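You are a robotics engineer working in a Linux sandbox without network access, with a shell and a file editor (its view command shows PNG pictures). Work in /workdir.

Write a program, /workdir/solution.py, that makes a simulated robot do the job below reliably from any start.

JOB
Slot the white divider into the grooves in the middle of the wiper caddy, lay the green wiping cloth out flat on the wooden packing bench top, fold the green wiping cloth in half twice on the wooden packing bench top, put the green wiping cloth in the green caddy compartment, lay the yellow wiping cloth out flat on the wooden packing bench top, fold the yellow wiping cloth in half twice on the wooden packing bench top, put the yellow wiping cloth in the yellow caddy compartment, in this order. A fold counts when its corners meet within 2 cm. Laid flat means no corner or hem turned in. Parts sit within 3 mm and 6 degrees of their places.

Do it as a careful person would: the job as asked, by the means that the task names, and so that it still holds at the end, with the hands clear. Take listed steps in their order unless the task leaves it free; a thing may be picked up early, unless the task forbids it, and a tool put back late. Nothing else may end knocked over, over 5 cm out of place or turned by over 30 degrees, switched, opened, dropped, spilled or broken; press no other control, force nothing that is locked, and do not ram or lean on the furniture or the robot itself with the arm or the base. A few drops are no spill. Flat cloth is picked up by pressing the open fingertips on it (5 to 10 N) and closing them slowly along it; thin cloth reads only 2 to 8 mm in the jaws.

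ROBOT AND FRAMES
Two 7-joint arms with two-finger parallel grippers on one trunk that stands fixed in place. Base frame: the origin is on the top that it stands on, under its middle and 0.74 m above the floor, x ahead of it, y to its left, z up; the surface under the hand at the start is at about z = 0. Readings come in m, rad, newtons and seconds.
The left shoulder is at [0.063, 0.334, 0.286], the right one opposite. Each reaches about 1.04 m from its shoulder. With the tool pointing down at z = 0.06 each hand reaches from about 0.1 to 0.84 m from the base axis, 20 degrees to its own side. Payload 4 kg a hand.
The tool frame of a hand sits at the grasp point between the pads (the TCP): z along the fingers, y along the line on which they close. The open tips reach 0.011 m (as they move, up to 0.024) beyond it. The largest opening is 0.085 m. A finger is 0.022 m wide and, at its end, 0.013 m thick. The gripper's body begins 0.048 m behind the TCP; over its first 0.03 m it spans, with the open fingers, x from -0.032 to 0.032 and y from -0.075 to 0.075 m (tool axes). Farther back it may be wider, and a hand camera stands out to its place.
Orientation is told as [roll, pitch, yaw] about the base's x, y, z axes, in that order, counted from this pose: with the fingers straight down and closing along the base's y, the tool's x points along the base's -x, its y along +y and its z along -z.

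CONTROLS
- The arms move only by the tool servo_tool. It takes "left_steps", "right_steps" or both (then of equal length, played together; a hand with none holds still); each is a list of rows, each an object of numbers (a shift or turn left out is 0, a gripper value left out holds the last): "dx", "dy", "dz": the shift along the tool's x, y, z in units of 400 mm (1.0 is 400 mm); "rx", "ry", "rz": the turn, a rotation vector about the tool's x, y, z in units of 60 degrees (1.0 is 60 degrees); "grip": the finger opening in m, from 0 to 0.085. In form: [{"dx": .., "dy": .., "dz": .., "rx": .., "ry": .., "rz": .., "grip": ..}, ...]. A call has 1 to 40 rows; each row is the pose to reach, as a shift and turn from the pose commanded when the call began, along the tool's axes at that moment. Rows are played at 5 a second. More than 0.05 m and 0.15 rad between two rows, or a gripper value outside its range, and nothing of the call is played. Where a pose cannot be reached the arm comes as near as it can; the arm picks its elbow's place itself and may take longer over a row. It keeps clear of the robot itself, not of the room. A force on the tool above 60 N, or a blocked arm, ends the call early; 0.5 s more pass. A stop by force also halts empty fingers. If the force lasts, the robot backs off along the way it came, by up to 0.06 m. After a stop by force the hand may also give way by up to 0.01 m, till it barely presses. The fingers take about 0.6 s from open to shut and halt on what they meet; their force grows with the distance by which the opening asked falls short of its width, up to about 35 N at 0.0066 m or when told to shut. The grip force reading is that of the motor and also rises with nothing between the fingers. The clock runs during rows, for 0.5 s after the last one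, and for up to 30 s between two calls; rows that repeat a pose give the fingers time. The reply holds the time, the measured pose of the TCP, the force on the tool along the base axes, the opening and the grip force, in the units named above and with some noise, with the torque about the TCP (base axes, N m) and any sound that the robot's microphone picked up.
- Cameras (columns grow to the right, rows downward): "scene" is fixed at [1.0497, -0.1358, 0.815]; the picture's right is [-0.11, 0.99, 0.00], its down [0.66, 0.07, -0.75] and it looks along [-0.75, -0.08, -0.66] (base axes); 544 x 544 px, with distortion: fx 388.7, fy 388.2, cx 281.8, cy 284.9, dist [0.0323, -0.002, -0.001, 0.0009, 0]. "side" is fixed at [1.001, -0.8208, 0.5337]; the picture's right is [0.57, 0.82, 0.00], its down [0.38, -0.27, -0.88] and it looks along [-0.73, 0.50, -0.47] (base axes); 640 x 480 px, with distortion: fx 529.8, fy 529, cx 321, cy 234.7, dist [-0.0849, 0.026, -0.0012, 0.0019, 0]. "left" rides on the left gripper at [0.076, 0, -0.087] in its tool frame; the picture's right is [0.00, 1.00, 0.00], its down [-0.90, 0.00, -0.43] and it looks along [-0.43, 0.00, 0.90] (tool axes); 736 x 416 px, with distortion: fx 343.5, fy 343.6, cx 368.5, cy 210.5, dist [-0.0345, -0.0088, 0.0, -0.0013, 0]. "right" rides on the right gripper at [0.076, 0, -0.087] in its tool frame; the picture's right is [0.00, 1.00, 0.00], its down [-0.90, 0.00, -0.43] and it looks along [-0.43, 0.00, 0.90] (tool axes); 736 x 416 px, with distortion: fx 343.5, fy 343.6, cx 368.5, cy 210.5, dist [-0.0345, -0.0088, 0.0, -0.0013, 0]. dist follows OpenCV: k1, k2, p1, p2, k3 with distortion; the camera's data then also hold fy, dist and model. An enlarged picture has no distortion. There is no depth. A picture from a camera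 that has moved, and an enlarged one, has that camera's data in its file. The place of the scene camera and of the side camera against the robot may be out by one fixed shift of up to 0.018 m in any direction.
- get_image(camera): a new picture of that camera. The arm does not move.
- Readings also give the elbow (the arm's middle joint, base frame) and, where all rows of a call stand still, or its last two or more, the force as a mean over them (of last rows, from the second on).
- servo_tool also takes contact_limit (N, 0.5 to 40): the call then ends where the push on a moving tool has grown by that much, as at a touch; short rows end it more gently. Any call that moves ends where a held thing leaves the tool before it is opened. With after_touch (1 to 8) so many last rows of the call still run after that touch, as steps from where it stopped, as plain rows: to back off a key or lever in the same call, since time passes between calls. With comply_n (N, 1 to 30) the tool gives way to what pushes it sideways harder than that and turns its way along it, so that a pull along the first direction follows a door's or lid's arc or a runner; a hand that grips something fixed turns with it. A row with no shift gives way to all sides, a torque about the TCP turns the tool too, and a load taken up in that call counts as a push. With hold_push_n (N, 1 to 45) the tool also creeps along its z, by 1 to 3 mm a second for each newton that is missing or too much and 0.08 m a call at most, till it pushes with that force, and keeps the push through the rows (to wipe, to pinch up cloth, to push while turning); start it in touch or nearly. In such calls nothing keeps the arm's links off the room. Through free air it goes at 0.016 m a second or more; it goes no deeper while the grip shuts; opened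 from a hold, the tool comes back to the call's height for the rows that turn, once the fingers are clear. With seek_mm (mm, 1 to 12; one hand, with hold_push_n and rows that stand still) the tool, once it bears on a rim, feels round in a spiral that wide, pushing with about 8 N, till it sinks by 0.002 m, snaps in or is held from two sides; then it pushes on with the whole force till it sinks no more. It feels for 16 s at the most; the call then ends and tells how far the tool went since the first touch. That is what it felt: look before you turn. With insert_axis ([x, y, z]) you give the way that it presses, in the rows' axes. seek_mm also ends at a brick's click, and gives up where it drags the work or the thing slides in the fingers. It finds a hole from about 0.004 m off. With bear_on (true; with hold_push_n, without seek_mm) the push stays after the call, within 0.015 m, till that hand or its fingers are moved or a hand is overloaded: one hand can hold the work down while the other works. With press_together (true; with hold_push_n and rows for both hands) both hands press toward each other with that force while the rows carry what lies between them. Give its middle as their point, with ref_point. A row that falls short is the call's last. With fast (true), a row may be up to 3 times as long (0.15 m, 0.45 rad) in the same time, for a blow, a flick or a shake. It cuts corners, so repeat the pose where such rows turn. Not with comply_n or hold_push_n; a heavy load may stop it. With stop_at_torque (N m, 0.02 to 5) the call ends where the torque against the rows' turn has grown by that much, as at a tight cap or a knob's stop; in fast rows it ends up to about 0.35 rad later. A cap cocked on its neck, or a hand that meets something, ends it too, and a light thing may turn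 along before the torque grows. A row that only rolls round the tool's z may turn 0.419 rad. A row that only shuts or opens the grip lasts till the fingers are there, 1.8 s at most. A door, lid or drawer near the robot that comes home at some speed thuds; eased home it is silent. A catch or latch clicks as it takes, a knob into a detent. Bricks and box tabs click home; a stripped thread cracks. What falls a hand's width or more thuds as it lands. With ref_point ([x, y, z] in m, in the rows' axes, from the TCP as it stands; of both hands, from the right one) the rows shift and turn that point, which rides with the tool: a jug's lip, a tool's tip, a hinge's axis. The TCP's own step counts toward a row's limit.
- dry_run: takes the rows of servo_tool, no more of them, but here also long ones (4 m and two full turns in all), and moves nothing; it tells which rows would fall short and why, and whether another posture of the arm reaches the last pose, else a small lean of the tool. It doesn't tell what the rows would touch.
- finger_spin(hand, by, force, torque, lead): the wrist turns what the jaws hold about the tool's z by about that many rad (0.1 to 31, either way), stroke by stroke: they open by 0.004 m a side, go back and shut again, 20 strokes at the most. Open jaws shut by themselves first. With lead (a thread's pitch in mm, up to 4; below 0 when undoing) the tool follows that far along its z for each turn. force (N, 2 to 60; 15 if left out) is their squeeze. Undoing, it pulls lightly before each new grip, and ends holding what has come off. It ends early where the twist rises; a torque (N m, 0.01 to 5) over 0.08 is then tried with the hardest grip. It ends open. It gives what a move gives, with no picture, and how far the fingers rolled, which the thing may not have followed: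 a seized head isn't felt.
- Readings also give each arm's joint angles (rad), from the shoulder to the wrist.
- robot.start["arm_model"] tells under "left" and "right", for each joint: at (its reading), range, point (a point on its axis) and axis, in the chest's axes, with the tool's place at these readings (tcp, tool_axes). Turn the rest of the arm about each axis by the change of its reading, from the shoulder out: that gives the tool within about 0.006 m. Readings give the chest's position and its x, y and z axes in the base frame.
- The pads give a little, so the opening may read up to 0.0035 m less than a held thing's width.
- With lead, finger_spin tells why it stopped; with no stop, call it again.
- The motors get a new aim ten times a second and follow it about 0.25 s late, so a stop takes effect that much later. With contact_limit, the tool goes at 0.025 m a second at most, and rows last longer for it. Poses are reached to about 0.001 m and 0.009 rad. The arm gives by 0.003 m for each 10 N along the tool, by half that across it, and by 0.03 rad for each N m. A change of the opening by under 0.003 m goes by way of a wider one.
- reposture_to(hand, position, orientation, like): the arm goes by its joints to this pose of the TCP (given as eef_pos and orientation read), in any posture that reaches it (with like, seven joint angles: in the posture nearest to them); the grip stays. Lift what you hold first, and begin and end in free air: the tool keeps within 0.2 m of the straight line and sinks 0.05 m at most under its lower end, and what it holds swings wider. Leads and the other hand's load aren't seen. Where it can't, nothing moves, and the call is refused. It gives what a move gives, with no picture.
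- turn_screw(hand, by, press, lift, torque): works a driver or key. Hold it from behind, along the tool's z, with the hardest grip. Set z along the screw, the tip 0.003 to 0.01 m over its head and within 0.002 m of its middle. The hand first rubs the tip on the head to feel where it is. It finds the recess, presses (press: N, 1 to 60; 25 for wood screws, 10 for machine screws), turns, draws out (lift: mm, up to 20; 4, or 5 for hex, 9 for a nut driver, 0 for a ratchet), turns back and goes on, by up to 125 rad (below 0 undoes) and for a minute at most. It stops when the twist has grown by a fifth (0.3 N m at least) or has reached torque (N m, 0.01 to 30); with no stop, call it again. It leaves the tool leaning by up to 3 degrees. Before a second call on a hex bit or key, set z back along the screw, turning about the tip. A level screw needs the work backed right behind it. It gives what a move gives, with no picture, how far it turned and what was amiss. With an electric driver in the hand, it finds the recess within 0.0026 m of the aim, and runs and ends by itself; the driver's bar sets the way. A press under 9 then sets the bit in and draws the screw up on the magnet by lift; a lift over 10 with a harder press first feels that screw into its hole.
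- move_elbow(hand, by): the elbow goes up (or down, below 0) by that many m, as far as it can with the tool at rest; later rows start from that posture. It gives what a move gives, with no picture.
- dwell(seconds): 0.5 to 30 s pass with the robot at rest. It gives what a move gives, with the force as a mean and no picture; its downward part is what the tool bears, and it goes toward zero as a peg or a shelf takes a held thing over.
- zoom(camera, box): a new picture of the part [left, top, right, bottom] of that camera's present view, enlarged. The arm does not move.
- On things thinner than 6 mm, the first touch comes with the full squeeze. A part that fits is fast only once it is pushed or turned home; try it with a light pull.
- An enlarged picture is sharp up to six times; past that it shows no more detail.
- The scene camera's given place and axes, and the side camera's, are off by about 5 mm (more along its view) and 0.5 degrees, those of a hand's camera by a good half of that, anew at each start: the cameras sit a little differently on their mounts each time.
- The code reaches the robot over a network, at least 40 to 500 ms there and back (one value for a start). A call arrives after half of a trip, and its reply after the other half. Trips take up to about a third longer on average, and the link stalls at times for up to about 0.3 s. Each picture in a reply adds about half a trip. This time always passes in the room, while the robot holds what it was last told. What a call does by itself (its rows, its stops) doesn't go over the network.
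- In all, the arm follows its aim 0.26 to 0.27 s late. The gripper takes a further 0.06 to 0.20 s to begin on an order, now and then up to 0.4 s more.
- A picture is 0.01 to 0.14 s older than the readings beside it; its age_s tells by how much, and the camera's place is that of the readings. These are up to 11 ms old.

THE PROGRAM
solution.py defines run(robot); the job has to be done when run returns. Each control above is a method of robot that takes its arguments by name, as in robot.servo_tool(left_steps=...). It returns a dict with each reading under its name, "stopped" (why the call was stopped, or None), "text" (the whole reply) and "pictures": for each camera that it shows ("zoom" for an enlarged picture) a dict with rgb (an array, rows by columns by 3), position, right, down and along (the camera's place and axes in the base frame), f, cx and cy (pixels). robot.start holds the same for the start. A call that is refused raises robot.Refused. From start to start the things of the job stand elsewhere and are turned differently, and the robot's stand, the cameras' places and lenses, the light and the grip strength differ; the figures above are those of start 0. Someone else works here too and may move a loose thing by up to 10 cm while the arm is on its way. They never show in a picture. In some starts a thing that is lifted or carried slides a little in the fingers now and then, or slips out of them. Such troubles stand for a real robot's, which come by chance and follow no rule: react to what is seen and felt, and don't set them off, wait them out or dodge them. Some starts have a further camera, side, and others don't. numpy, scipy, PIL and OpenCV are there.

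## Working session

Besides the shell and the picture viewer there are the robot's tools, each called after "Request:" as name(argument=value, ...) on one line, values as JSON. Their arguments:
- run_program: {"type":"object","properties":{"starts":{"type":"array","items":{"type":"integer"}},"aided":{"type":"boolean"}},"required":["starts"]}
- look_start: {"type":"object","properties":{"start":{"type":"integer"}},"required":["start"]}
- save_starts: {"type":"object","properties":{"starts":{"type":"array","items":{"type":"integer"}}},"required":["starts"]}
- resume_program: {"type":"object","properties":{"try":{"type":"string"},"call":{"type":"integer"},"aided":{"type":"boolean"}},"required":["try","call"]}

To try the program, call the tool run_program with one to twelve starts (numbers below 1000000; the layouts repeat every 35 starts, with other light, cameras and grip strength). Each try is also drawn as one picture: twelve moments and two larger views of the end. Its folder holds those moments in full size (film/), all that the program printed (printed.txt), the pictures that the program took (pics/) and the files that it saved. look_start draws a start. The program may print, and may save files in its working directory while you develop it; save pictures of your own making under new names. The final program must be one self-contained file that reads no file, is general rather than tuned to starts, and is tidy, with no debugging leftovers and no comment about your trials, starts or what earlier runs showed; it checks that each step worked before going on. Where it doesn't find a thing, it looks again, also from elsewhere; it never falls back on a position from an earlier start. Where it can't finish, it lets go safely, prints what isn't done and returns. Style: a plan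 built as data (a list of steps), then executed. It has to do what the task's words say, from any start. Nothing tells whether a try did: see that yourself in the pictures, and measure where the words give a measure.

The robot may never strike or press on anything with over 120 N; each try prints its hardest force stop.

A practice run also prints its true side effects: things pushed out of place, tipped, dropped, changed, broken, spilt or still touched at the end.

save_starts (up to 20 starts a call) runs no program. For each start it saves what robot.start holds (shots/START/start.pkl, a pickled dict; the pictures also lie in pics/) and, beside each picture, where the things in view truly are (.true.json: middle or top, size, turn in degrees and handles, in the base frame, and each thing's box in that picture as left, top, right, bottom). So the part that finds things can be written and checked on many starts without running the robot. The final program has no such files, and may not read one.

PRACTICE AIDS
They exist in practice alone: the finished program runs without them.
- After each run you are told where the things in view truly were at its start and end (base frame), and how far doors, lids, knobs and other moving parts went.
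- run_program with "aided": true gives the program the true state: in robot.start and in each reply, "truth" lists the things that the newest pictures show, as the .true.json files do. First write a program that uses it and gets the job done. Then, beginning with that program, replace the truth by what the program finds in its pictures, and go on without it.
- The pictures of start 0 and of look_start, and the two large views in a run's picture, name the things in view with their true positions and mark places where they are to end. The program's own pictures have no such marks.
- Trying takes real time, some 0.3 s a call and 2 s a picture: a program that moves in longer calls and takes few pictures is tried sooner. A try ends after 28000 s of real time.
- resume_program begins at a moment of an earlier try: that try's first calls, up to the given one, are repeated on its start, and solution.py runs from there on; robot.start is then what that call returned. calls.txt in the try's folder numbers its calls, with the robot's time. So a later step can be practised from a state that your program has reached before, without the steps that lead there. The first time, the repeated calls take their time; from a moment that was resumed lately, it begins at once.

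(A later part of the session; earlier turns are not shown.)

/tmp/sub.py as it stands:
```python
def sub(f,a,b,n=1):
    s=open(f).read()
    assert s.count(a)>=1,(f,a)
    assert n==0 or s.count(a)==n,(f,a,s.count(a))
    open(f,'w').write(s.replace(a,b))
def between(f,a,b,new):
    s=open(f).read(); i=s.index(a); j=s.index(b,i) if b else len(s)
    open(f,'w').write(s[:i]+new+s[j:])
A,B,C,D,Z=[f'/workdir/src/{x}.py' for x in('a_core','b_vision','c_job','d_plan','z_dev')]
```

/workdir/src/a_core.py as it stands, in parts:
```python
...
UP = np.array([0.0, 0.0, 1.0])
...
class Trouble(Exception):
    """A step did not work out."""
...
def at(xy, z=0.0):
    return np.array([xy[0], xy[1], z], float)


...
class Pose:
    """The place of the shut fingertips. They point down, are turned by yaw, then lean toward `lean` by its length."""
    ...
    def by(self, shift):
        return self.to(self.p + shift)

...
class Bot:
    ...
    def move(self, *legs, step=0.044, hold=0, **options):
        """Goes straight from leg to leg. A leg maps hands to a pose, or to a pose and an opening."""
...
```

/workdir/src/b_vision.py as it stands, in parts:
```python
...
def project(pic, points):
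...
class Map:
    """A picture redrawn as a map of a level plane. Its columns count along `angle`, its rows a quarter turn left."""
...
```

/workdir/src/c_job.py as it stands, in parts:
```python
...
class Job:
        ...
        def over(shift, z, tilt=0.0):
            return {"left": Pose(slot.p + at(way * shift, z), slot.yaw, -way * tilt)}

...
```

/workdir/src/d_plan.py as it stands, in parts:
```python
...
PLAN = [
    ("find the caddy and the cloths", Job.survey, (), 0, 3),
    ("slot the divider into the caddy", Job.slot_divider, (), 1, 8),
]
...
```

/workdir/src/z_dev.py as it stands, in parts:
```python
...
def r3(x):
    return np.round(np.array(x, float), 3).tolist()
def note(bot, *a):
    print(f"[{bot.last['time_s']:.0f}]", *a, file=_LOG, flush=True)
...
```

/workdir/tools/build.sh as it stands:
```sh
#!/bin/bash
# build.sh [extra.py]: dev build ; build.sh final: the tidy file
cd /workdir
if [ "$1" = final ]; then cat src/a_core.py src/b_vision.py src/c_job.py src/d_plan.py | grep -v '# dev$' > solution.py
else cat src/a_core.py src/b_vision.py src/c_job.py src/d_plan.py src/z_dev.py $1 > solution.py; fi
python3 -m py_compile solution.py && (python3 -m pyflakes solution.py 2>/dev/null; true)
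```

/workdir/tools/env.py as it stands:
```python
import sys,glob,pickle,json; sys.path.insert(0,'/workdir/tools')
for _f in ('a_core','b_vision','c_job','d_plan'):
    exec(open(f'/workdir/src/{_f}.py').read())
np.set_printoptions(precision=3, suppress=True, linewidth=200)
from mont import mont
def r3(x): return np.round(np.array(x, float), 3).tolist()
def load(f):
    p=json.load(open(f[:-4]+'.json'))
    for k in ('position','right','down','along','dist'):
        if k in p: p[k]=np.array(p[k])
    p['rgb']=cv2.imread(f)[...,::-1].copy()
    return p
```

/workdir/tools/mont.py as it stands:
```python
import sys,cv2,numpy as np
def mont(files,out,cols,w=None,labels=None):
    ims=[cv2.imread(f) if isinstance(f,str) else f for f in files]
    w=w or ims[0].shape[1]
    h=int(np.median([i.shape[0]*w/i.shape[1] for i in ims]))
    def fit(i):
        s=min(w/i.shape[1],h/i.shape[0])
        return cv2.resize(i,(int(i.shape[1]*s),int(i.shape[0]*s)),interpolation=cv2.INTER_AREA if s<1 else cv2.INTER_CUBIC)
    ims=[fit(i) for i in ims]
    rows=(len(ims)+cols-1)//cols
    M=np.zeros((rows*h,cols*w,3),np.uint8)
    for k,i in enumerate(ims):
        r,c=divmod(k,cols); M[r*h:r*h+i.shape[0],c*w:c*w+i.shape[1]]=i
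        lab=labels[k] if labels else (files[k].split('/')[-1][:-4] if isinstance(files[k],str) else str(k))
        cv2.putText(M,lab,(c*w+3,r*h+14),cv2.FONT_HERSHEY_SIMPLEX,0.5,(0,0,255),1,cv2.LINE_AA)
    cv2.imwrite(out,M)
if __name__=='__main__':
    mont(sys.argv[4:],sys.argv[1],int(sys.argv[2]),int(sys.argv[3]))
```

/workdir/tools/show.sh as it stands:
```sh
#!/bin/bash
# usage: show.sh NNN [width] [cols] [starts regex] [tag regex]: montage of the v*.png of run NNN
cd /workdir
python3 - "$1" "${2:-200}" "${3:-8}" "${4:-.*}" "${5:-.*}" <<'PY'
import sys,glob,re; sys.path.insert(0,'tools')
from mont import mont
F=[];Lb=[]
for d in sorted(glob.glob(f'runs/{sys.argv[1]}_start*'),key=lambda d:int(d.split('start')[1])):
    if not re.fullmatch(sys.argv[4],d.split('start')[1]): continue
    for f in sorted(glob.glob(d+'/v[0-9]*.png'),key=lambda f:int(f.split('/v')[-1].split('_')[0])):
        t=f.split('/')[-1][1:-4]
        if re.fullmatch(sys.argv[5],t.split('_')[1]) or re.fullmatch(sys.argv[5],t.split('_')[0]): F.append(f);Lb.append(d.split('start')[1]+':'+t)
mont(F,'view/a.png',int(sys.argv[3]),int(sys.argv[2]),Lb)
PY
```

Request:
run_program(starts=[5,14,23,8,101,102,103,104,105,106,107,108], aided=true)

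```text
start 5: the program ran to its end; ended at 65 s after 29 calls; force stops 0; side effects: none; picture: runs/032_start5/film.png
truly, at the start (base frame, m): white divider middle [0.391, 0.087, 0.018], turned -20.0 degrees; green wiping cloth middle [0.406, -0.623, 0.019]; wooden packing bench top top [0.17, -0.225, 0.0], turned -90.0 degrees; green caddy compartment top [0.44, -0.085, 0.004], turned 90.0 degrees; yellow wiping cloth middle [0.176, -0.71, 0.021]; yellow caddy compartment top [0.25, -0.085, 0.004], turned 90.0 degrees; wiper caddy middle [0.345, -0.085, 0.02], turned 90.0 degrees
truly, at the end (base frame, m): white divider middle [0.345, -0.083, 0.022], turned -90.0 degrees; green wiping cloth middle [0.406, -0.623, 0.019]; wooden packing bench top top [0.17, -0.225, 0.0], turned -90.0 degrees; green caddy compartment top [0.44, -0.083, 0.004], turned 90.0 degrees; yellow wiping cloth middle [0.176, -0.71, 0.021]; yellow caddy compartment top [0.25, -0.082, 0.004], turned 90.0 degrees; wiper caddy middle [0.345, -0.083, 0.02], turned 90.0 degrees; white crossbar middle [0.402, -0.007, -0.199], turned 86.0 degrees; white crossbar middle [0.402, -0.059, -0.199], turned 93.0 degrees; white crossbar middle [0.402, 0.045, -0.199], turned 90.0 degrees; white crossbar middle [0.402, -0.111, -0.199], turned 90.0 degrees; guide trough middle [0.298, -0.085, -0.2], turned 90.0 degrees
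truly, parts that move: filler tool head slides from 0 (shut) to 40 (open) mm: 0 at the start, 0 to 0 on the way, 0 at the end

start 14: the program ran to its end; ended at 146 s after 65 calls; force stops 0; side effects: none; picture: runs/032_start14/film.png
truly, at the start (base frame, m): white divider middle [0.321, 0.529, 0.018], turned -72.0 degrees; green wiping cloth middle [0.409, -0.253, 0.019]; wooden packing bench top top [0.17, 0.175, 0.0], turned -90.0 degrees; green caddy compartment top [0.44, 0.315, 0.004], turned 90.0 degrees; yellow wiping cloth middle [0.167, -0.218, 0.018]; yellow caddy compartment top [0.25, 0.315, 0.004], turned 90.0 degrees; wiper caddy middle [0.345, 0.315, 0.02], turned 90.0 degrees
truly, at the end (base frame, m): white divider middle [0.345, 0.314, 0.022], turned 90.0 degrees; green wiping cloth middle [0.409, -0.253, 0.019]; wooden packing bench top top [0.17, 0.175, 0.0], turned -90.0 degrees; green caddy compartment top [0.44, 0.315, 0.004], turned 90.0 degrees; yellow wiping cloth middle [0.167, -0.218, 0.018]; yellow caddy compartment top [0.25, 0.315, 0.004], turned 90.0 degrees; wiper caddy middle [0.345, 0.315, 0.02], turned 90.0 degrees
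Could not slot the divider into the caddy: the divider did not go down in its grooves.

start 23: the program ran to its end; ended at 130 s after 65 calls; force stops 0; side effects: none; picture: runs/032_start23/film.png
truly, at the start (base frame, m): white divider middle [0.36, 0.569, 0.018], turned -45.0 degrees; green wiping cloth middle [0.43, -0.196, 0.018]; wooden packing bench top top [0.17, 0.175, 0.0], turned -90.0 degrees; green caddy compartment top [0.44, 0.315, 0.004], turned 90.0 degrees; yellow wiping cloth middle [0.182, -0.196, 0.021]; yellow caddy compartment top [0.25, 0.315, 0.004], turned 90.0 degrees; wiper caddy middle [0.345, 0.315, 0.02], turned 90.0 degrees
truly, at the end (base frame, m): white divider middle [0.343, 0.312, 0.022], turned -90.0 degrees; green wiping cloth middle [0.43, -0.196, 0.018]; wooden packing bench top top [0.17, 0.175, 0.0], turned -90.0 degrees; green caddy compartment top [0.438, 0.314, 0.004], turned 90.0 degrees; yellow wiping cloth middle [0.182, -0.196, 0.021]; yellow caddy compartment top [0.248, 0.313, 0.004], turned 90.0 degrees; wiper caddy middle [0.343, 0.313, 0.02], turned 90.0 degrees
Could not slot the divider into the caddy: the divider did not go down in its grooves.

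start 8: the program ran to its end; ended at 62 s after 30 calls; force stops 0; side effects: none; picture: runs/032_start8/film.png
truly, at the start (base frame, m): white divider middle [0.415, 0.525, 0.018], turned 48.0 degrees; green wiping cloth middle [0.404, -0.317, 0.016]; wooden packing bench top top [0.17, 0.175, 0.0], turned -90.0 degrees; green caddy compartment top [0.44, 0.315, 0.004], turned 90.0 degrees; yellow wiping cloth middle [0.132, -0.185, 0.021]; yellow caddy compartment top [0.25, 0.315, 0.004], turned 90.0 degrees; wiper caddy middle [0.345, 0.315, 0.02], turned 90.0 degrees
truly, at the end (base frame, m): white divider middle [0.344, 0.314, 0.022], turned -90.0 degrees; green wiping cloth middle [0.404, -0.317, 0.016]; wooden packing bench top top [0.17, 0.175, 0.0], turned -90.0 degrees; green caddy compartment top [0.439, 0.314, 0.004], turned 90.0 degrees; yellow wiping cloth middle [0.132, -0.185, 0.021]; yellow caddy compartment top [0.249, 0.314, 0.004], turned 90.0 degrees; wiper caddy middle [0.344, 0.314, 0.02], turned 90.0 degrees; white crossbar middle [0.402, 0.393, -0.199], turned 86.0 degrees; white crossbar middle [0.402, 0.341, -0.199], turned 93.0 degrees; white crossbar middle [0.402, 0.445, -0.199], turned 90.0 degrees; white crossbar middle [0.402, 0.289, -0.199], turned 90.0 degrees

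start 101: the program ran to its end; ended at 71 s after 31 calls; force stops 0; side effects: none; picture: runs/032_start101/film.png
truly, at the start (base frame, m): white divider middle [0.341, 0.109, 0.018], turned 126.0 degrees; green wiping cloth middle [0.376, -0.626, 0.017]; wooden packing bench top top [0.17, -0.225, 0.0], turned -90.0 degrees; green caddy compartment top [0.44, -0.085, 0.004], turned 90.0 degrees; yellow wiping cloth middle [0.103, -0.629, 0.019]; yellow caddy compartment top [0.25, -0.085, 0.004], turned 90.0 degrees; wiper caddy middle [0.345, -0.085, 0.02], turned 90.0 degrees; white crossbar middle [0.402, -0.007, -0.199], turned 86.0 degrees; white crossbar middle [0.402, -0.059, -0.199], turned 93.0 degrees; white crossbar middle [0.402, 0.045, -0.199], turned 90.0 degrees; white crossbar middle [0.402, -0.111, -0.199], turned 90.0 degrees
truly, at the end (base frame, m): white divider middle [0.345, -0.083, 0.022], turned 90.0 degrees; green wiping cloth middle [0.376, -0.626, 0.017]; wooden packing bench top top [0.17, -0.225, 0.0], turned -90.0 degrees; green caddy compartment top [0.441, -0.082, 0.004], turned 90.0 degrees; yellow wiping cloth middle [0.103, -0.629, 0.019]; yellow caddy compartment top [0.251, -0.082, 0.004], turned 90.0 degrees; wiper caddy middle [0.346, -0.082, 0.02], turned 90.0 degrees; white crossbar middle [0.402, -0.059, -0.199], turned 93.0 degrees; white crossbar middle [0.402, -0.007, -0.199], turned 86.0 degrees; white crossbar middle [0.402, -0.111, -0.199], turned 90.0 degrees; white crossbar middle [0.402, 0.045, -0.199], turned 90.0 degrees
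truly, parts that move: filler tool head slides from 0 (shut) to 40 (open) mm: 0 at the start, 0 to 0 on the way, 0 at the end

start 102: the program ran to its end; ended at 66 s after 30 calls; force stops 0; side effects: none; picture: runs/032_start102/film.png
truly, at the start (base frame, m): white divider middle [0.447, 0.088, 0.018], turned 179.0 degrees; green wiping cloth middle [0.395, -0.618, 0.02]; wooden packing bench top top [0.17, -0.225, 0.0], turned -90.0 degrees; green caddy compartment top [0.44, -0.085, 0.004], turned 90.0 degrees; yellow wiping cloth middle [0.099, -0.671, 0.022]; yellow caddy compartment top [0.25, -0.085, 0.004], turned 90.0 degrees; wiper caddy middle [0.345, -0.085, 0.02], turned 90.0 degrees; white crossbar middle [0.402, -0.059, -0.199], turned 93.0 degrees; white crossbar middle [0.402, -0.007, -0.199], turned 86.0 degrees; white crossbar middle [0.402, -0.111, -0.199], turned 90.0 degrees; white crossbar middle [0.402, 0.045, -0.199], turned 90.0 degrees
truly, at the end (base frame, m): white divider middle [0.345, -0.084, 0.022], turned 90.0 degrees; green wiping cloth middle [0.395, -0.618, 0.02]; wooden packing bench top top [0.17, -0.225, 0.0], turned -90.0 degrees; green caddy compartment top [0.44, -0.084, 0.004], turned 90.0 degrees; yellow wiping cloth middle [0.099, -0.671, 0.022]; yellow caddy compartment top [0.25, -0.084, 0.004], turned 90.0 degrees; wiper caddy middle [0.345, -0.084, 0.02], turned 90.0 degrees; white crossbar middle [0.402, -0.007, -0.199], turned 86.0 degrees; white crossbar middle [0.402, -0.059, -0.199], turned 93.0 degrees; white crossbar middle [0.402, 0.045, -0.199], turned 90.0 degrees; white crossbar middle [0.402, -0.111, -0.199], turned 90.0 degrees

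start 103: the program ran to its end; ended at 65 s after 31 calls; force stops 0; side effects: none; picture: runs/032_start103/film.png
truly, at the start (base frame, m): white divider middle [0.352, 0.124, 0.018], turned -154.0 degrees; green wiping cloth middle [0.388, -0.601, 0.021]; wooden packing bench top top [0.17, -0.225, 0.0], turned -90.0 degrees; green caddy compartment top [0.44, -0.085, 0.004], turned 90.0 degrees; yellow wiping cloth middle [0.109, -0.629, 0.019]; yellow caddy compartment top [0.25, -0.085, 0.004], turned 90.0 degrees; wiper caddy middle [0.345, -0.085, 0.02], turned 90.0 degrees
truly, at the end (base frame, m): white divider middle [0.343, -0.086, 0.022], turned 90.0 degrees; green wiping cloth middle [0.388, -0.601, 0.021]; wooden packing bench top top [0.17, -0.225, 0.0], turned -90.0 degrees; green caddy compartment top [0.439, -0.085, 0.004], turned 90.0 degrees; yellow wiping cloth middle [0.109, -0.629, 0.019]; yellow caddy compartment top [0.249, -0.085, 0.004], turned 90.0 degrees; wiper caddy middle [0.344, -0.085, 0.02], turned 90.0 degrees
truly, parts that move: filler tool head slides from 0 (shut) to 40 (open) mm: 0 at the start, 0 to 0 on the way, 0 at the end

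start 104: the program ran to its end; ended at 69 s after 30 calls; force stops 0; side effects: none; picture: runs/032_start104/film.png
truly, at the start (base frame, m): white divider middle [0.41, 0.1, 0.018], turned -31.0 degrees; green wiping cloth middle [0.396, -0.619, 0.02]; wooden packing bench top top [0.17, -0.225, 0.0], turned -90.0 degrees; green caddy compartment top [0.44, -0.085, 0.004], turned 90.0 degrees; yellow wiping cloth middle [0.142, -0.631, 0.021]; yellow caddy compartment top [0.25, -0.085, 0.004], turned 90.0 degrees; wiper caddy middle [0.345, -0.085, 0.02], turned 90.0 degrees
truly, at the end (base frame, m): white divider middle [0.345, -0.085, 0.022], turned -90.0 degrees; green wiping cloth middle [0.396, -0.619, 0.02]; wooden packing bench top top [0.17, -0.225, 0.0], turned -90.0 degrees; green caddy compartment top [0.44, -0.084, 0.004], turned 90.0 degrees; yellow wiping cloth middle [0.142, -0.631, 0.021]; yellow caddy compartment top [0.25, -0.083, 0.004], turned 90.0 degrees; wiper caddy middle [0.345, -0.084, 0.02], turned 90.0 degrees; white crossbar middle [0.402, -0.007, -0.199], turned 86.0 degrees; white crossbar middle [0.402, -0.059, -0.199], turned 93.0 degrees; white crossbar middle [0.402, 0.045, -0.199], turned 90.0 degrees; white crossbar middle [0.402, -0.111, -0.199], turned 90.0 degrees; guide trough middle [0.298, -0.085, -0.2], turned 90.0 degrees
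truly, parts that move: filler tool head slides from 0 (shut) to 40 (open) mm: 0 at the start, 0 to 0 on the way, 0 at the end

start 105: the program ran to its end; ended at 62 s after 30 calls; force stops 0; side effects: none; picture: runs/032_start105/film.png
truly, at the start (base frame, m): white divider middle [0.409, 0.117, 0.018], turned -48.0 degrees; green wiping cloth middle [0.433, -0.723, 0.016]; wooden packing bench top top [0.17, -0.225, 0.0], turned -90.0 degrees; green caddy compartment top [0.44, -0.085, 0.004], turned 90.0 degrees; yellow wiping cloth middle [0.128, -0.664, 0.022]; yellow caddy compartment top [0.25, -0.085, 0.004], turned 90.0 degrees; wiper caddy middle [0.345, -0.085, 0.02], turned 90.0 degrees
truly, at the end (base frame, m): white divider middle [0.346, -0.084, 0.022], turned -90.0 degrees; green wiping cloth middle [0.433, -0.723, 0.016]; wooden packing bench top top [0.17, -0.225, 0.0], turned -90.0 degrees; green caddy compartment top [0.441, -0.083, 0.004], turned 90.0 degrees; yellow wiping cloth middle [0.128, -0.664, 0.022]; yellow caddy compartment top [0.251, -0.082, 0.004], turned 90.0 degrees; wiper caddy middle [0.346, -0.083, 0.02], turned 90.0 degrees; white crossbar middle [0.402, -0.007, -0.199], turned 86.0 degrees; white crossbar middle [0.402, -0.059, -0.199], turned 93.0 degrees; white crossbar middle [0.402, 0.045, -0.199], turned 90.0 degrees; white crossbar middle [0.402, -0.111, -0.199], turned 90.0 degrees

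start 106: the program ran to its end; ended at 64 s after 31 calls; force stops 0; side effects: none; picture: runs/032_start106/film.png
truly, at the start (base frame, m): white divider middle [0.487, 0.121, 0.018], turned 96.0 degrees; green wiping cloth middle [0.454, -0.647, 0.015]; wooden packing bench top top [0.17, -0.225, 0.0], turned -90.0 degrees; green caddy compartment top [0.44, -0.085, 0.004], turned 90.0 degrees; yellow wiping cloth middle [0.125, -0.607, 0.021]; yellow caddy compartment top [0.25, -0.085, 0.004], turned 90.0 degrees; wiper caddy middle [0.345, -0.085, 0.02], turned 90.0 degrees
truly, at the end (base frame, m): white divider middle [0.346, -0.087, 0.022], turned 90.0 degrees; green wiping cloth middle [0.454, -0.647, 0.015]; wooden packing bench top top [0.17, -0.225, 0.0], turned -90.0 degrees; green caddy compartment top [0.441, -0.086, 0.004], turned 90.0 degrees; yellow wiping cloth middle [0.125, -0.607, 0.021]; yellow caddy compartment top [0.251, -0.086, 0.004], turned 90.0 degrees; wiper caddy middle [0.346, -0.086, 0.02], turned 90.0 degrees; white crossbar middle [0.402, -0.007, -0.199], turned 86.0 degrees; white crossbar middle [0.402, -0.059, -0.199], turned 93.0 degrees; white crossbar middle [0.402, 0.045, -0.199], turned 90.0 degrees; white crossbar middle [0.402, -0.111, -0.199], turned 90.0 degrees
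truly, parts that move: filler tool head slides from 0 (shut) to 40 (open) mm: 0 at the start, 0 to 0 on the way, 0 at the end

start 107: the program ran to its end; ended at 69 s after 31 calls; force stops 0; side effects: none; picture: runs/032_start107/film.png
truly, at the start (base frame, m): white divider middle [0.364, 0.065, 0.018], turned 8.0 degrees; green wiping cloth middle [0.444, -0.721, 0.02]; wooden packing bench top top [0.17, -0.225, 0.0], turned -90.0 degrees; green caddy compartment top [0.44, -0.085, 0.004], turned 90.0 degrees; yellow wiping cloth middle [0.168, -0.684, 0.021]; yellow caddy compartment top [0.25, -0.085, 0.004], turned 90.0 degrees; wiper caddy middle [0.345, -0.085, 0.02], turned 90.0 degrees
truly, at the end (base frame, m): white divider middle [0.345, -0.083, 0.022], turned -90.0 degrees; green wiping cloth middle [0.444, -0.721, 0.02]; wooden packing bench top top [0.17, -0.225, 0.0], turned -90.0 degrees; green caddy compartment top [0.44, -0.083, 0.004], turned 90.0 degrees; yellow wiping cloth middle [0.168, -0.684, 0.021]; yellow caddy compartment top [0.25, -0.083, 0.004], turned 90.0 degrees; wiper caddy middle [0.345, -0.083, 0.02], turned 90.0 degrees; white crossbar middle [0.402, -0.007, -0.199], turned 86.0 degrees; white crossbar middle [0.402, -0.059, -0.199], turned 93.0 degrees; white crossbar middle [0.402, 0.045, -0.199], turned 90.0 degrees; white crossbar middle [0.402, -0.111, -0.199], turned 90.0 degrees

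start 108: the program ran to its end; ended at 63 s after 30 calls; force stops 0; side effects: none; picture: runs/032_start108/film.png
truly, at the start (base frame, m): white divider middle [0.333, 0.166, 0.018], turned -176.0 degrees; green wiping cloth middle [0.449, -0.617, 0.018]; wooden packing bench top top [0.17, -0.225, 0.0], turned -90.0 degrees; green caddy compartment top [0.44, -0.085, 0.004], turned 90.0 degrees; yellow wiping cloth middle [0.128, -0.624, 0.021]; yellow caddy compartment top [0.25, -0.085, 0.004], turned 90.0 degrees; wiper caddy middle [0.345, -0.085, 0.02], turned 90.0 degrees
truly, at the end (base frame, m): white divider middle [0.345, -0.083, 0.022], turned 90.0 degrees; green wiping cloth middle [0.449, -0.617, 0.018]; wooden packing bench top top [0.17, -0.225, 0.0], turned -90.0 degrees; green caddy compartment top [0.441, -0.083, 0.004], turned 90.0 degrees; yellow wiping cloth middle [0.128, -0.624, 0.021]; yellow caddy compartment top [0.251, -0.083, 0.004], turned 90.0 degrees; wiper caddy middle [0.346, -0.083, 0.02], turned 90.0 degrees
truly, parts that move: filler tool head slides from 0 (shut) to 40 (open) mm: 0 at the start, 0 to 0 on the way, 0 at the end
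```

```bash
cd /workdir && grep -h -E "seated|in \[|truth|!|FAILED" runs/032_start{14,23}/log.txt | cut -c1-220; grep -h seated runs/032_start*/log.txt; sed -n 15,32p runs/032_start14/calls.txt | cut -c1-160; sed -n 15,32p runs/032_start23/calls.txt | cut -c1-160
```

```text
[28]   !right p=[0.341, 0.246, 0.28] miss=0.022 0.04 f=[0.2, 0.7, 1.1] gap=0.0852 q=[0.79, 0.74, -0.65, 0.94, 0.36, 1.35, 0.24] None
[66] in [0.347, 0.312, 0.056] [0.2, 0.8, 0.0]
[66] truth {'centre': [0.347, 0.311, 0.062], 'yaw': 90.0, 'tilt': 3, 'foot_top_z': [0.04, 0.084]} [0.347, 0.312, 0.056] 0.016
[78] FAILED the divider did not go down in its grooves
[138] in [0.345, 0.315, 0.016] [0.9, -0.3, 0.4]
[146] seated [0.0001, -0.001, 0.0018, -0.0001]
[55] in [0.344, 0.317, 0.04] [-0.1, 0.0, 1.3]
[55] truth {'centre': [0.344, 0.313, 0.041], 'yaw': -90.0, 'tilt': 12, 'foot_top_z': [0.004, 0.077]} [0.344, 0.317, 0.04] 0.0158
[63] FAILED the divider did not go down in its grooves
[90]   !right p=[0.343, 0.251, 0.275] miss=0.016 0.03 f=[0.1, -0.9, 0.1] gap=0.0853 q=[0.82, 0.74, -0.57, 0.92, 0.3, 1.35, 0.29] None
[126] in [0.343, 0.312, 0.019] [0.0, -1.1, 1.7]
[130] seated [0.0, -0.0012, -0.0, -0.0005]
[71] seated [-0.0004, -0.001, 0.0006, -0.0001]
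[66] seated [-0.0007, -0.0003, 0.0031, -0.001]
[65] seated [-0.0003, -0.0012, 0.0005, -0.0005]
[69] seated [-0.0008, -0.0013, 0.0003, -0.0004]
[61] seated [0.0001, -0.001, 0.0015, -0.002]
[64] seated [-0.0002, -0.0012, -0.0002, -0.0014]
[69] seated [-0.0001, -0.0008, 0.0019, -0.0001]
[63] seated [-0.0006, -0.0002, 0.0004, -0.001]
[146] seated [0.0001, -0.001, 0.0018, -0.0001]
[130] seated [0.0, -0.0012, -0.0, -0.0005]
[65] seated [-0.0, -0.0005, 0.0, -0.0015]
[62] seated [-0.0, -0.0005, -0.0003, -0.0001]
15 44.0 s get_image
16 48.5 s servo_tool
17 48.6 s get_image
18 51.9 s servo_tool
19 52.0 s get_image
20 53.2 s servo_tool
21 55.3 s servo_tool
22 56.6 s servo_tool
23 61.9 s servo_tool
24 64.0 s servo_tool
25 65.7 s servo_tool
26 65.9 s get_image
27 66.8 s servo_tool
28 71.6 s servo_tool
29 73.7 s servo_tool
30 75.7 s servo_tool
31 77.2 s servo_tool
32 78.5 s servo_tool
15 35.3 s get_image
16 40.3 s servo_tool
17 40.3 s get_image
18 43.4 s servo_tool
19 43.5 s get_image
20 44.6 s servo_tool
21 46.6 s servo_tool
22 47.7 s servo_tool
23 51.1 s servo_tool
24 52.5 s servo_tool
25 54.0 s servo_tool
26 55.4 s servo_tool
27 55.5 s get_image
28 56.5 s servo_tool
29 59.3 s servo_tool
30 61.3 s servo_tool
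31 62.3 s servo_tool
32 63.3 s servo_tool
```

```bash
cd /workdir && ls runs/032_start5/pics | grep png | tr '\n' ' '; grep -h "caddy \[" runs/032_start{14,23}/log.txt | cut -c1-60; python3 - <<'E'
import sys; sys.path.insert(0,'/workdir/tools')
from env import *
F=sorted(glob.glob('runs/032_start5/pics/*left.png'))
ims=[]
for f,c,z in ((F[2],(0.345,0.0),0.04),(F[-1],(0.345,0.0),0.04),(F[-1],(0.345,-0.17),0.04)):
    ims.append(Map(load(f),c,z,0.025,0.00015).rgb)
cv2.imwrite('view/a.png',np.hstack(ims)[...,::-1])
E
```

```text
000_left.png 000_right.png 000_scene.png 000_side.png 004_left.png 005_right.png 008_left.png 012_left.png 015_right.png 019_left.png 022_left.png 024_left.png 038_left.png [39] caddy [0.345, 0.314] 0.003 edge 0.559 [0.399, 0.039] 0.
[107] caddy [0.345, 0.314] 0.003 edge 0.557 [0.397, 0.039] 0
[30] caddy [0.345, 0.315] 0.0 edge 0.567 [0.407, 0.04] 0.95 
[101] caddy [0.344, 0.314] 0.002 edge 0.564 [0.404, 0.039] 0
```

View /workdir/view/a.png

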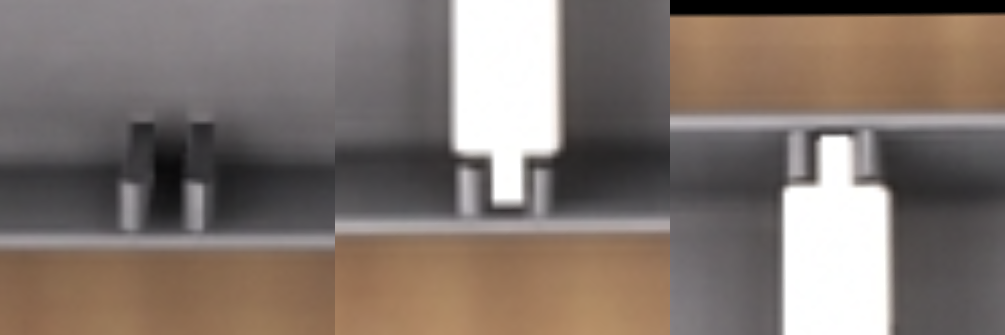

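```bash
cd /workdir && python3 - <<'E'
import sys; sys.path.insert(0,'/workdir/tools')
from env import *
ims=[]
for f,p in (('shots/1/pics/000_scene.png',(0.487,0.121,0.02)),('runs/032_start106/pics/004_left.png',(0.345,-0.0,0.02))):
    pic=load(f); u=project(pic,p).astype(int); r=70 if 'scene' in f else 35
    ims.append(cv2.resize(pic['rgb'][u[1]-r//2:u[1]+r//2,u[0]-r:u[0]+r],(600,300),interpolation=cv2.INTER_CUBIC))
cv2.imwrite('view/a.png',np.hstack(ims)[...,::-1])
E
grep -n -i "tongue\|rib" old/*.py old/*/*.py | head
```

```text
(no output)
```

View /workdir/view/a.png

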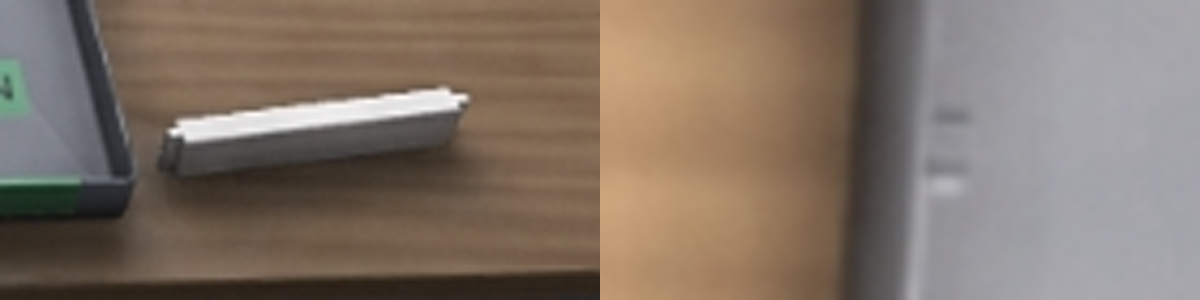

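```bash
cd /workdir && python3 - <<'E'
exec(open('/tmp/sub.py').read())
between(C,'        def over(shift, z, tilt=0.0):','    # ------------------------------------------------------------ handling cloth','''        def over(shift, aside, z, tilt=0.0):
            return {"left": Pose(slot.p + at((aside, shift) @ self.axes, z), slot.yaw, -way * tilt)}

        bot.move({"left": grab.by(0.072 * UP)}, over(-0.003, 0, 0.068, 0.045), step=0.03)
        for aside in (0, -0.0018, 0.0018):
            bot.move(over(-0.003, aside, 0.059, 0.045), hold=1)
            if bot.move(over(-0.003, aside, 0.0365, 0.045), contact_limit=6):
                note(bot, "in touch", r3(bot.aim["left"].p))  # dev
                continue
            for shift in (0.002, 0.0045):
                bot.move(over(shift, aside, 0.0365, 0.045), step=0.002, hold=1)
                bot.move(*(over(shift - back, aside, z) for back, z in ((0.0005, 0.031), (0.0015, 0.02), (0.0015, -0.004))), contact_limit=8)
                note(bot, "in", r3(bot.aim["left"].p), bot.last["left_ft_force"])  # dev
                if bot.aim["left"].p[2] < slot.p[2] + 0.004:
                    return
            break
        raise Trouble("the divider did not go down in its grooves")

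''')
E
grep -n "slot = Pose" src/c_job.py; grep -n "def at" -A2 src/a_core.py
```

```text
170:        slot = Pose(at(self.caddy, 0.016), jaw_yaw("left", self.caddy, self.angle))
52:def at(xy, z=0.0):
53-    return np.array([xy[0], xy[1], z], float)
54-
```

```bash
cd /workdir && sed -i 's/over(-0.003, aside, 0.059, 0.045)/over(-0.003, aside, 0.048, 0.045)/' src/c_job.py && cat > /tmp/x3.py <<'E'
# dev limits
for k in range(2, 10): PLAN[k] = PLAN[k][:4] + (min(PLAN[k][4], 1) if k not in (2, 6) else 0,)
ROUNDS = 9
E
tools/build.sh /tmp/x3.py
```

```text
(no output)
```

Request:
run_program(starts=[14,2,3,6], aided=true)

```text
start 14: the program ran to its end; ended at 754 s after 284 calls; force stops 0; side effects: none; picture: runs/033_start14/film.png
truly, at the start (base frame, m): white divider middle [0.321, 0.529, 0.018], turned -72.0 degrees; green wiping cloth middle [0.409, -0.253, 0.019]; wooden packing bench top top [0.17, 0.175, 0.0], turned -90.0 degrees; green caddy compartment top [0.44, 0.315, 0.004], turned 90.0 degrees; yellow wiping cloth middle [0.167, -0.218, 0.018]; yellow caddy compartment top [0.25, 0.315, 0.004], turned 90.0 degrees; wiper caddy middle [0.345, 0.315, 0.02], turned 90.0 degrees
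truly, at the end (base frame, m): white divider middle [0.345, 0.313, 0.022], turned 90.0 degrees; green wiping cloth middle [0.446, 0.315, 0.013]; wooden packing bench top top [0.17, 0.175, 0.0], turned -90.0 degrees; green caddy compartment top [0.44, 0.314, 0.004], turned 90.0 degrees; yellow wiping cloth middle [0.248, 0.319, 0.017]; yellow caddy compartment top [0.25, 0.313, 0.004], turned 90.0 degrees; wiper caddy middle [0.345, 0.313, 0.02], turned 90.0 degrees

start 2: the program ran to its end; ended at 540 s after 192 calls; force stops 0; side effects: none; picture: runs/033_start2/film.png
truly, at the start (base frame, m): white divider middle [0.364, 0.065, 0.018], turned 8.0 degrees; green wiping cloth middle [0.444, -0.721, 0.02]; wooden packing bench top top [0.17, -0.225, 0.0], turned -90.0 degrees; green caddy compartment top [0.44, -0.085, 0.004], turned 90.0 degrees; yellow wiping cloth middle [0.168, -0.684, 0.021]; yellow caddy compartment top [0.25, -0.085, 0.004], turned 90.0 degrees; wiper caddy middle [0.345, -0.085, 0.02], turned 90.0 degrees
truly, at the end (base frame, m): white divider middle [0.344, -0.079, 0.022], turned -90.0 degrees; green wiping cloth middle [0.414, 0.191, 0.002]; wooden packing bench top top [0.17, -0.225, 0.0], turned -90.0 degrees; green caddy compartment top [0.44, -0.079, 0.004], turned 90.0 degrees; yellow wiping cloth middle [0.168, -0.684, 0.021]; yellow caddy compartment top [0.25, -0.078, 0.004], turned 90.0 degrees
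Could not slot the divider into the caddy: the divider did not go down in its grooves.
Could not lay the green cloth out flat: the green cloth would not lie flat.
Not done: lay the green cloth out flat
Not done: fold the green cloth in half
Not done: fold the green cloth in half again
Not done: put the green cloth in its compartment
Not done: lay the yellow cloth out flat
Not done: fold the yellow cloth in half
Not done: fold the yellow cloth in half again
Not done: put the yellow cloth in its compartment

start 3: the program ran to its end; ended at 414 s after 148 calls; force stops 0; side effects: none; picture: runs/033_start3/film.png
truly, at the start (base frame, m): white divider middle [0.333, 0.166, 0.018], turned -176.0 degrees; green wiping cloth middle [0.449, -0.617, 0.018]; wooden packing bench top top [0.17, -0.225, 0.0], turned -90.0 degrees; green caddy compartment top [0.44, -0.085, 0.004], turned 90.0 degrees; yellow wiping cloth middle [0.128, -0.624, 0.021]; yellow caddy compartment top [0.25, -0.085, 0.004], turned 90.0 degrees; wiper caddy middle [0.345, -0.085, 0.02], turned 90.0 degrees
truly, at the end (base frame, m): white divider middle [0.345, -0.086, 0.022], turned 90.0 degrees; green wiping cloth middle [0.41, 0.192, 0.002]; wooden packing bench top top [0.17, -0.225, 0.0], turned -90.0 degrees; green caddy compartment top [0.44, -0.085, 0.004], turned 90.0 degrees; yellow wiping cloth middle [0.128, -0.624, 0.021]; yellow caddy compartment top [0.25, -0.086, 0.004], turned 90.0 degrees; short black tube middle [0.261, 0.53, 0.063], turned 90.0 degrees; filler tool head middle [0.139, 0.65, 0.249], slid to 0.0 (shut 0.0, open 0.04); short silver tube middle [0.203, 0.53, 0.063], turned 90.0 degrees
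truly, parts that move: filler tool head slides from 0 (shut) to 40 (open) mm: 0 at the start, 0 to 0 on the way, 0 at the end; filler carriage slides from 0 (shut) to 407 (open) mm: 0 at the start, 0 to 0 on the way, 0 at the end
Could not lay the green cloth out flat: the green cloth would not lie flat.
Not done: lay the green cloth out flat
Not done: fold the green cloth in half
Not done: fold the green cloth in half again
Not done: put the green cloth in its compartment
Not done: lay the yellow cloth out flat
Not done: fold the yellow cloth in half
Not done: fold the yellow cloth in half again
Not done: put the yellow cloth in its compartment

start 6: the program ran to its end; ended at 626 s after 236 calls; force stops 0; side effects: none; picture: runs/033_start6/film.png
truly, at the start (base frame, m): white divider middle [0.331, 0.121, 0.018], turned 22.0 degrees; green wiping cloth middle [0.377, -0.661, 0.019]; wooden packing bench top top [0.17, -0.225, 0.0], turned -90.0 degrees; green caddy compartment top [0.44, -0.085, 0.004], turned 90.0 degrees; yellow wiping cloth middle [0.137, -0.661, 0.02]; yellow caddy compartment top [0.25, -0.085, 0.004], turned 90.0 degrees; wiper caddy middle [0.345, -0.085, 0.02], turned 90.0 degrees; white crossbar middle [0.402, -0.059, -0.199], turned 93.0 degrees; white crossbar middle [0.402, -0.007, -0.199], turned 86.0 degrees; white crossbar middle [0.402, -0.111, -0.199], turned 90.0 degrees
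truly, at the end (base frame, m): white divider middle [0.345, -0.086, 0.022], turned -90.0 degrees; green wiping cloth middle [0.448, -0.057, 0.016]; wooden packing bench top top [0.17, -0.225, 0.0], turned -90.0 degrees; green caddy compartment top [0.44, -0.085, 0.004], turned 90.0 degrees; yellow wiping cloth middle [0.245, -0.098, 0.014]; yellow caddy compartment top [0.25, -0.085, 0.004], turned 90.0 degrees; short black tube middle [0.261, 0.53, 0.063], turned 90.0 degrees; filler tool head middle [0.139, 0.65, 0.249], slid to 0.0 (shut 0.0, open 0.04); wiper caddy middle [0.345, -0.085, 0.02], turned 90.0 degrees; short silver tube middle [0.203, 0.53, 0.063], turned 90.0 degrees
truly, parts that move: filler tool head slides from 0 (shut) to 40 (open) mm: 0 at the start, 0 to 0 on the way, 0 at the end; filler carriage slides from 0 (shut) to 407 (open) mm: 0 at the start, 0 to 0 on the way, 0 at the end
```

```bash
cd /workdir; python3 tools/brief.py 033; tools/show.sh 033 250 6 '14|6' 'stow|stowed'
```

```text
== 2 in 0.035 in 0.034 FAILED the divider did not go down in its grooves in 0.015 seated [-0.0012,-0.0007,0.0023,-0.0006]
166 #1g a0.28 PICK flaw 2.381 right g6.3
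210 #2g a0.54 R c6.4 s0.26 t1.3 w-1 g2.6/2.1
252 #3g a0.73 R c3.5 s0.27 t-0.4 w1 g6.2/4.0
293 #4g a0.89 248,273 m8,10 r0.40 R c4.4 s0.19 t1.6 w-1 g4.3/3.9
332 #5g a0.88 R c3.1 s0.27 t0.0 w1 g4.8/5.2
368 #6g a0.94 267,274 m32,39 r0.47 R c2.0 s0.27 t-0.1 w-1 g1.0/4.1
   390 !left p=[0.377,0.312,0.278] miss=0.033 0.03 f=[-0.4,-0.5,0.2] gap=0.0 q=[-0.0,0.04,-0.05,1.84,0.0,1.26,-1.65] stopped in row 11 (left hand): the held thing left the tool
   390 !right p=[0.384,0.068,0.279] miss=0.027 0.04 f=[0.6,-0.7,2.1] gap=0.0024 q=[0.69,0.52,-0.36,1.2,0.18,1.44,0.61] stopped in row 11 (left hand): the held thing left the too TROUBLE stopped in row 11 (left hand): the held thing left the tool; t
412 #7g a0.43 R c11.7 s0.20 t-0.9 w1 g3.3/5.0
454 #8g a0.68 R c5.2 s0.21 t-0.2 w-1 g6.1/5.4
496 #9g a0.95 268,272 m21,28 r0.44 R c3.5 s0.27 t1.6 w-1 g6.2/5.7 FAILED the green cloth would not lie flat
== 3 in 0.016 seated [-0.0006,-0.001,0.002,-0.0]
72 #1g a0.36 PICK flaw 3.382 right g4.8
114 #2g a0.41 268,127 m18,20 r0.47 R c4.6 s0.23 t1.1 w1 g0.0/4.9 TROUBLE a pinch missed the cloth
148 #3g a0.40 265,116 m14,15 r0.44 R c7.1 s0.17 t1.2 w1 g5.0/6.1
188 #4g a0.37 R c10.1 s0.16 t1.5 w-1 g2.0/2.6
222 #5g a0.60 R c6.4 s0.14 t1.5 w-1 g4.1/5.3
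262 #6g a0.72 R c4.0 s0.22 t1.6 w-1 g6.4/3.5
302 #7g a0.96 265,273 m8,11 r0.45 R c3.7 s0.26 t0.0 w1 g3.4/3.3
336 #8g a0.99 275,274 m15,12 r0.22 R c2.1 s0.26 t0.0 w-1 g3.0/4.4
371 #9g a1.00 276,276 m10,13 r0.28 R c2.0 s0.28 t-1.6 w-1 g4.8/3.0 FAILED the green cloth would not lie flat
== 6 in 0.017 seated [-0.0005,-0.0013,0.0001,-0.0006]
76 #1g a0.29 PICK flaw 2.234 right g2.0
114 #2g a0.58 R c7.3 s0.23 t1.3 w-1 g3.9/4.4
159 #3g a0.81 R c3.7 s0.26 t-0.4 w1 g2.4/2.4
202 #4g a0.96 273,272 m17,9 r0.30 R c1.3 s0.27 t-0.0 w-1 g2.6/4.0
243 #5g a1.01 276,274 m5,7 r0.06 FLAT g2.6/2.4
269 #6g a0.50 139,273 m5,6 r0.06 FOLD extra [0.001,-0.001] g2.7
298 #8g a0.26 138,143 m9,10 r0.17 FOLD extra [0.001,0.005]
317 #10g a0.26 138,143 m8,10 r0.18 g2.1
346 #12g a0.27 STOW off [0.001,0.031] [-0.009,0.026]
358 #14y a0.26 PICK flaw 2.613 right g8.6
396 #15y a0.38 R c10.5 s0.15 t1.1 w-1 g2.4/6.2
442 #16y a0.45 R c6.3 s0.23 t1.0 w1 g2.3/4.3
482 #17y a0.59 R c2.7 s0.26 t1.3 w-1 g4.8/2.5
522 #18y a1.01 276,274 m3,2 r0.07 FLAT g2.3/2.3
547 #19y a0.51 140,275 m5,5 r0.17 FOLD extra [0.002,0.001] g2.8
577 #21y a0.26 138,138 m4,5 r0.17 FOLD extra [0.001,-0.0]
596 #23y a0.26 139,138 m5,5 r0.18 g6.2
625 #25y a0.24 145,133 m16,18 r0.54 STOW off [-0.003,-0.015] [-0.005,0.006]
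== 14
   27 !right p=[0.34,0.245,0.278] miss=0.023 0.04 f=[0.1,0.9,0.7] gap=0.0852 q=[0.75,0.77,-0.77,0.94,0.46,1.37,0.19] None in 0.016 seated [0.0001,-0.0008,0.0014,-0.0011]
77 #1g a0.32 PICK flaw 1.77 right g5.0
115 #2g a0.53 R c3.3 s0.25 t1.2 w-1 g4.1/2.4
153 #3g a0.89 253,270 m18,8 r0.45 R c3.2 s0.26 t-0.2 w1 g2.5/2.6
183 #4g a0.92 253,273 m3,5 r0.14 R c4.4 s0.22 t-1.6 w-1 g4.4/3.5
226 #5g a0.94 271,266 m13,9 r0.10 R c2.1 s0.28 t-1.6 w-1 g3.1/2.7
265 #6g a0.98 271,273 m4,3 r0.12 FLAT g2.4/2.4
291 #7g a0.49 136,271 m3,4 r0.16 FOLD extra [0.001,-0.002] g3.4
322 #9g a0.26 144,142 m15,18 r0.55 FOLD extra [0.008,0.006]
336 #11g a0.26 145,141 m15,18 r0.53 g5.1
368 #13g a0.25 126,154 m10,15 r0.54 STOW off [0.005,0.002] [-0.015,0.009]
372 #15y a0.25 PICK flaw 1.927 right g3.9
411 #16y a0.48 R c5.9 s0.13 t1.0 w-1 g4.9/4.2
454 #17y a0.78 R c2.1 s0.27 t1.5 w-1 g4.1/5.3
   472 !left p=[0.484,0.096,0.049] miss=0.272 1.51 f=[0.5,0.5,2.8] gap=0.0023 q=[0.35,0.71,-0.23,1.69,0.22,0.77,-0.74] stopped in row 4 (right hand): the held thing left the too
   472 !right p=[0.239,0.082,0.048] miss=0.340 1.50 f=[-0.9,0.6,1.0] gap=0.0 q=[1.12,0.64,-0.05,1.82,0.05,0.68,-1.2] stopped in row 4 (right hand): the held thing left the tool TROUBLE stopped in row 4 (right hand): the held thing left the tool; t
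485 #18y a0.71 265,209 m16,21 r0.45 R c5.8 s0.20 t1.6 w-1 g4.9/1.8
   506 !left p=[0.408,0.132,0.287] miss=0.018 0.21 f=[-0.5,0.4,-0.7] gap=0.0022 q=[0.5,0.23,-0.02,1.58,0.0,1.33,-1.85] stopped in row 17 (right hand): the held thing left the to
   506 !right p=[0.376,-0.034,0.287] miss=0.030 0.20 f=[-0.9,0.0,-0.2] gap=0.0004 q=[0.44,0.34,-0.43,1.46,0.14,1.37,0.37] stopped in row 17 (right hand): the held thing left the TROUBLE stopped in row 17 (right hand): the held thing left the tool; 
529 #19y a0.45 R c6.7 s0.16 t1.7 w-1 g0.0/5.0 TROUBLE a pinch missed the cloth
562 #20y a0.46 R c11.0 s0.14 t1.7 w-1 g2.4/1.8
607 #21y a0.67 R c3.4 s0.27 t1.6 w-1 g2.4/4.5
647 #22y a0.98 270,273 m6,7 r0.20 FLAT g2.4/2.5
673 #23y a0.51 139,274 m4,4 r0.14 FOLD extra [0.004,0.001] g3.9
706 #25y a0.26 138,142 m6,9 r0.21 FOLD extra [0.002,0.007]
722 #27y a0.26 138,142 m6,9 r0.21 g4.6
753 #29y a0.29 STOW off [-0.005,-0.004] [0.005,0.032]
```

View /workdir/view/a.png

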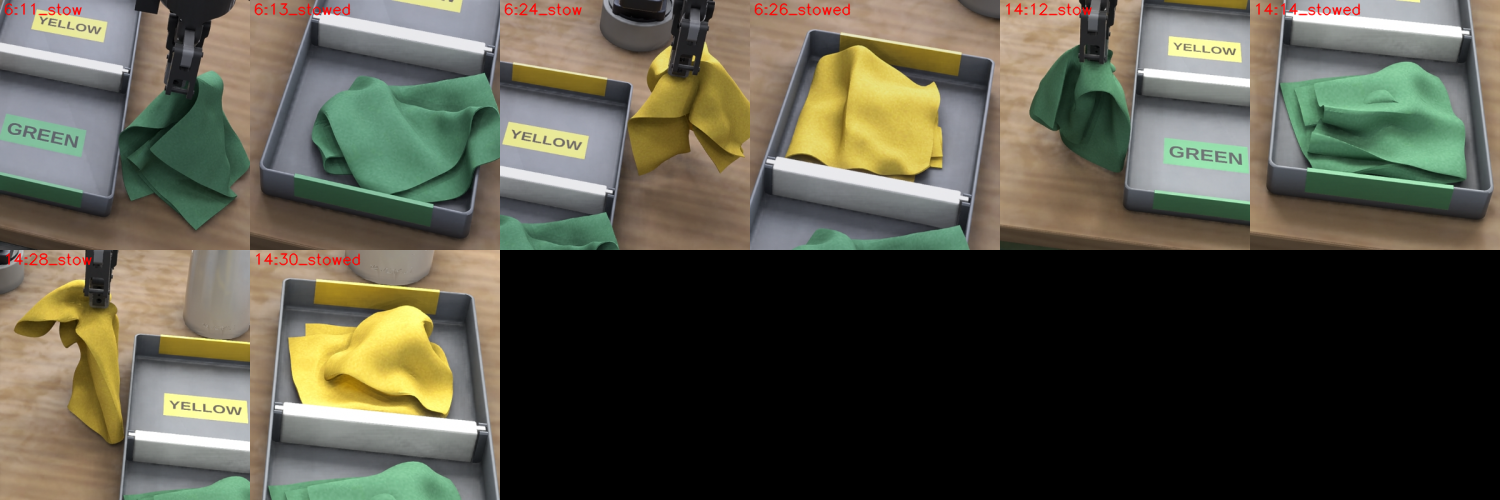

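```bash
cd /workdir && sed -n '/def stow/,/self.carry/p' runs/028_start1/solution.py | cut -c1-170; tools/show.sh 033 200 8 '2|3' 'g|y'; cat /tmp/xlib.py | head -50
```

```text
    def stow(self, colour):
        """Takes the folded cloth by its last fold and draws it over the rim into its compartment."""
        bot, hand = self.bot, "left"
        centre, (u, v), size = self.view.box()
        spot, way = centre - u * (size[0] / 2 - INSET[1]), -self.side * self.axes[1]
        turn = wrap(heading(way) - heading(-u))
        self.pinch({hand: self.pinch_pose(hand, spot, u, PINCH, bearing(hand, self.caddy) + np.pi - turn)})
        goal = self.caddy + self.half[colour] * self.axes[0] * (CADDY[0] / 4 + 0.002)
        held = self.held(hand)
        self.carry(held, (*spot, 0.04), (*(centre + 0.03 * u), 0.14), (*(goal - 0.125 * way), 0.14, turn), hold=2)
def setup(robot, caddy, work, side, edge=0.564):
    job = Job(robot); job.place_caddy(np.array(caddy), 0.0); job.edge = edge; job.work = np.array(work); job.side = side
    job.half = {"green": 1, "yellow": -1}
    for h in HANDS:
        job.bot.gains[h] = white_balance(job.bot.picture(h), job.bot.aim[h].p[:2] * (0.8, 0.5))
    return job
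def shake(job, kind):
    bot = job.bot
    if kind == "x":
        offs = [(0.07,0,0),(-0.07,0,0)]*3 + [(0,0,0)]*4
    else:
        offs = [(0,0,0.13),(0,0,0)]*3 + [(0,0,0)]*3
    bot.play({h: [(bot.aim[h].by(o), 0) for o in offs] for h in HANDS}, fast=True)
    note(bot, "shaken", kind, bot.gap("left"), bot.gap("right"), bot.last["stopped"])
def relay(job, colour, pick, way, shakes=()):
    bot = job.bot
    view = job.look(colour)
    centre, (u, v), size = view.box()
    tips = {h: min(view.corners[:5], key=lambda c: distance(c.tip, centre + pick * u * size[0] / 2 + s * v * size[1] / 2)).tip for h, s in zip(HANDS, (1, -1))}
    spots = {h: tips[h] - pick * u * 0.028 - s * v * 0.013 for h, s in zip(HANDS, (1, -1))}
    job.pinch(job.pinch_pair(spots, {h: u for h in HANDS}, 0.042), 0.042)
    held = job.held(*HANDS); start = (held["left"].p + held["right"].p)[:2] / 2
    job.carry(held, (*start, 0.05), (*start, 0.2), (*job.work, 0.31), step=0.04, hold=3)
    snap(bot, "before", [*job.work, 0.15], 0.18, cam="scene")
    for k in shakes:
        shake(job, k)
        snap(bot, "sh" + k, [*job.work, 0.15], 0.18, cam="scene")
    job.lay_down(job.held(*HANDS), job.work[1], way)
    job.open_ahead(along(0) * way, *HANDS)
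    job.where[colour] = job.work
```

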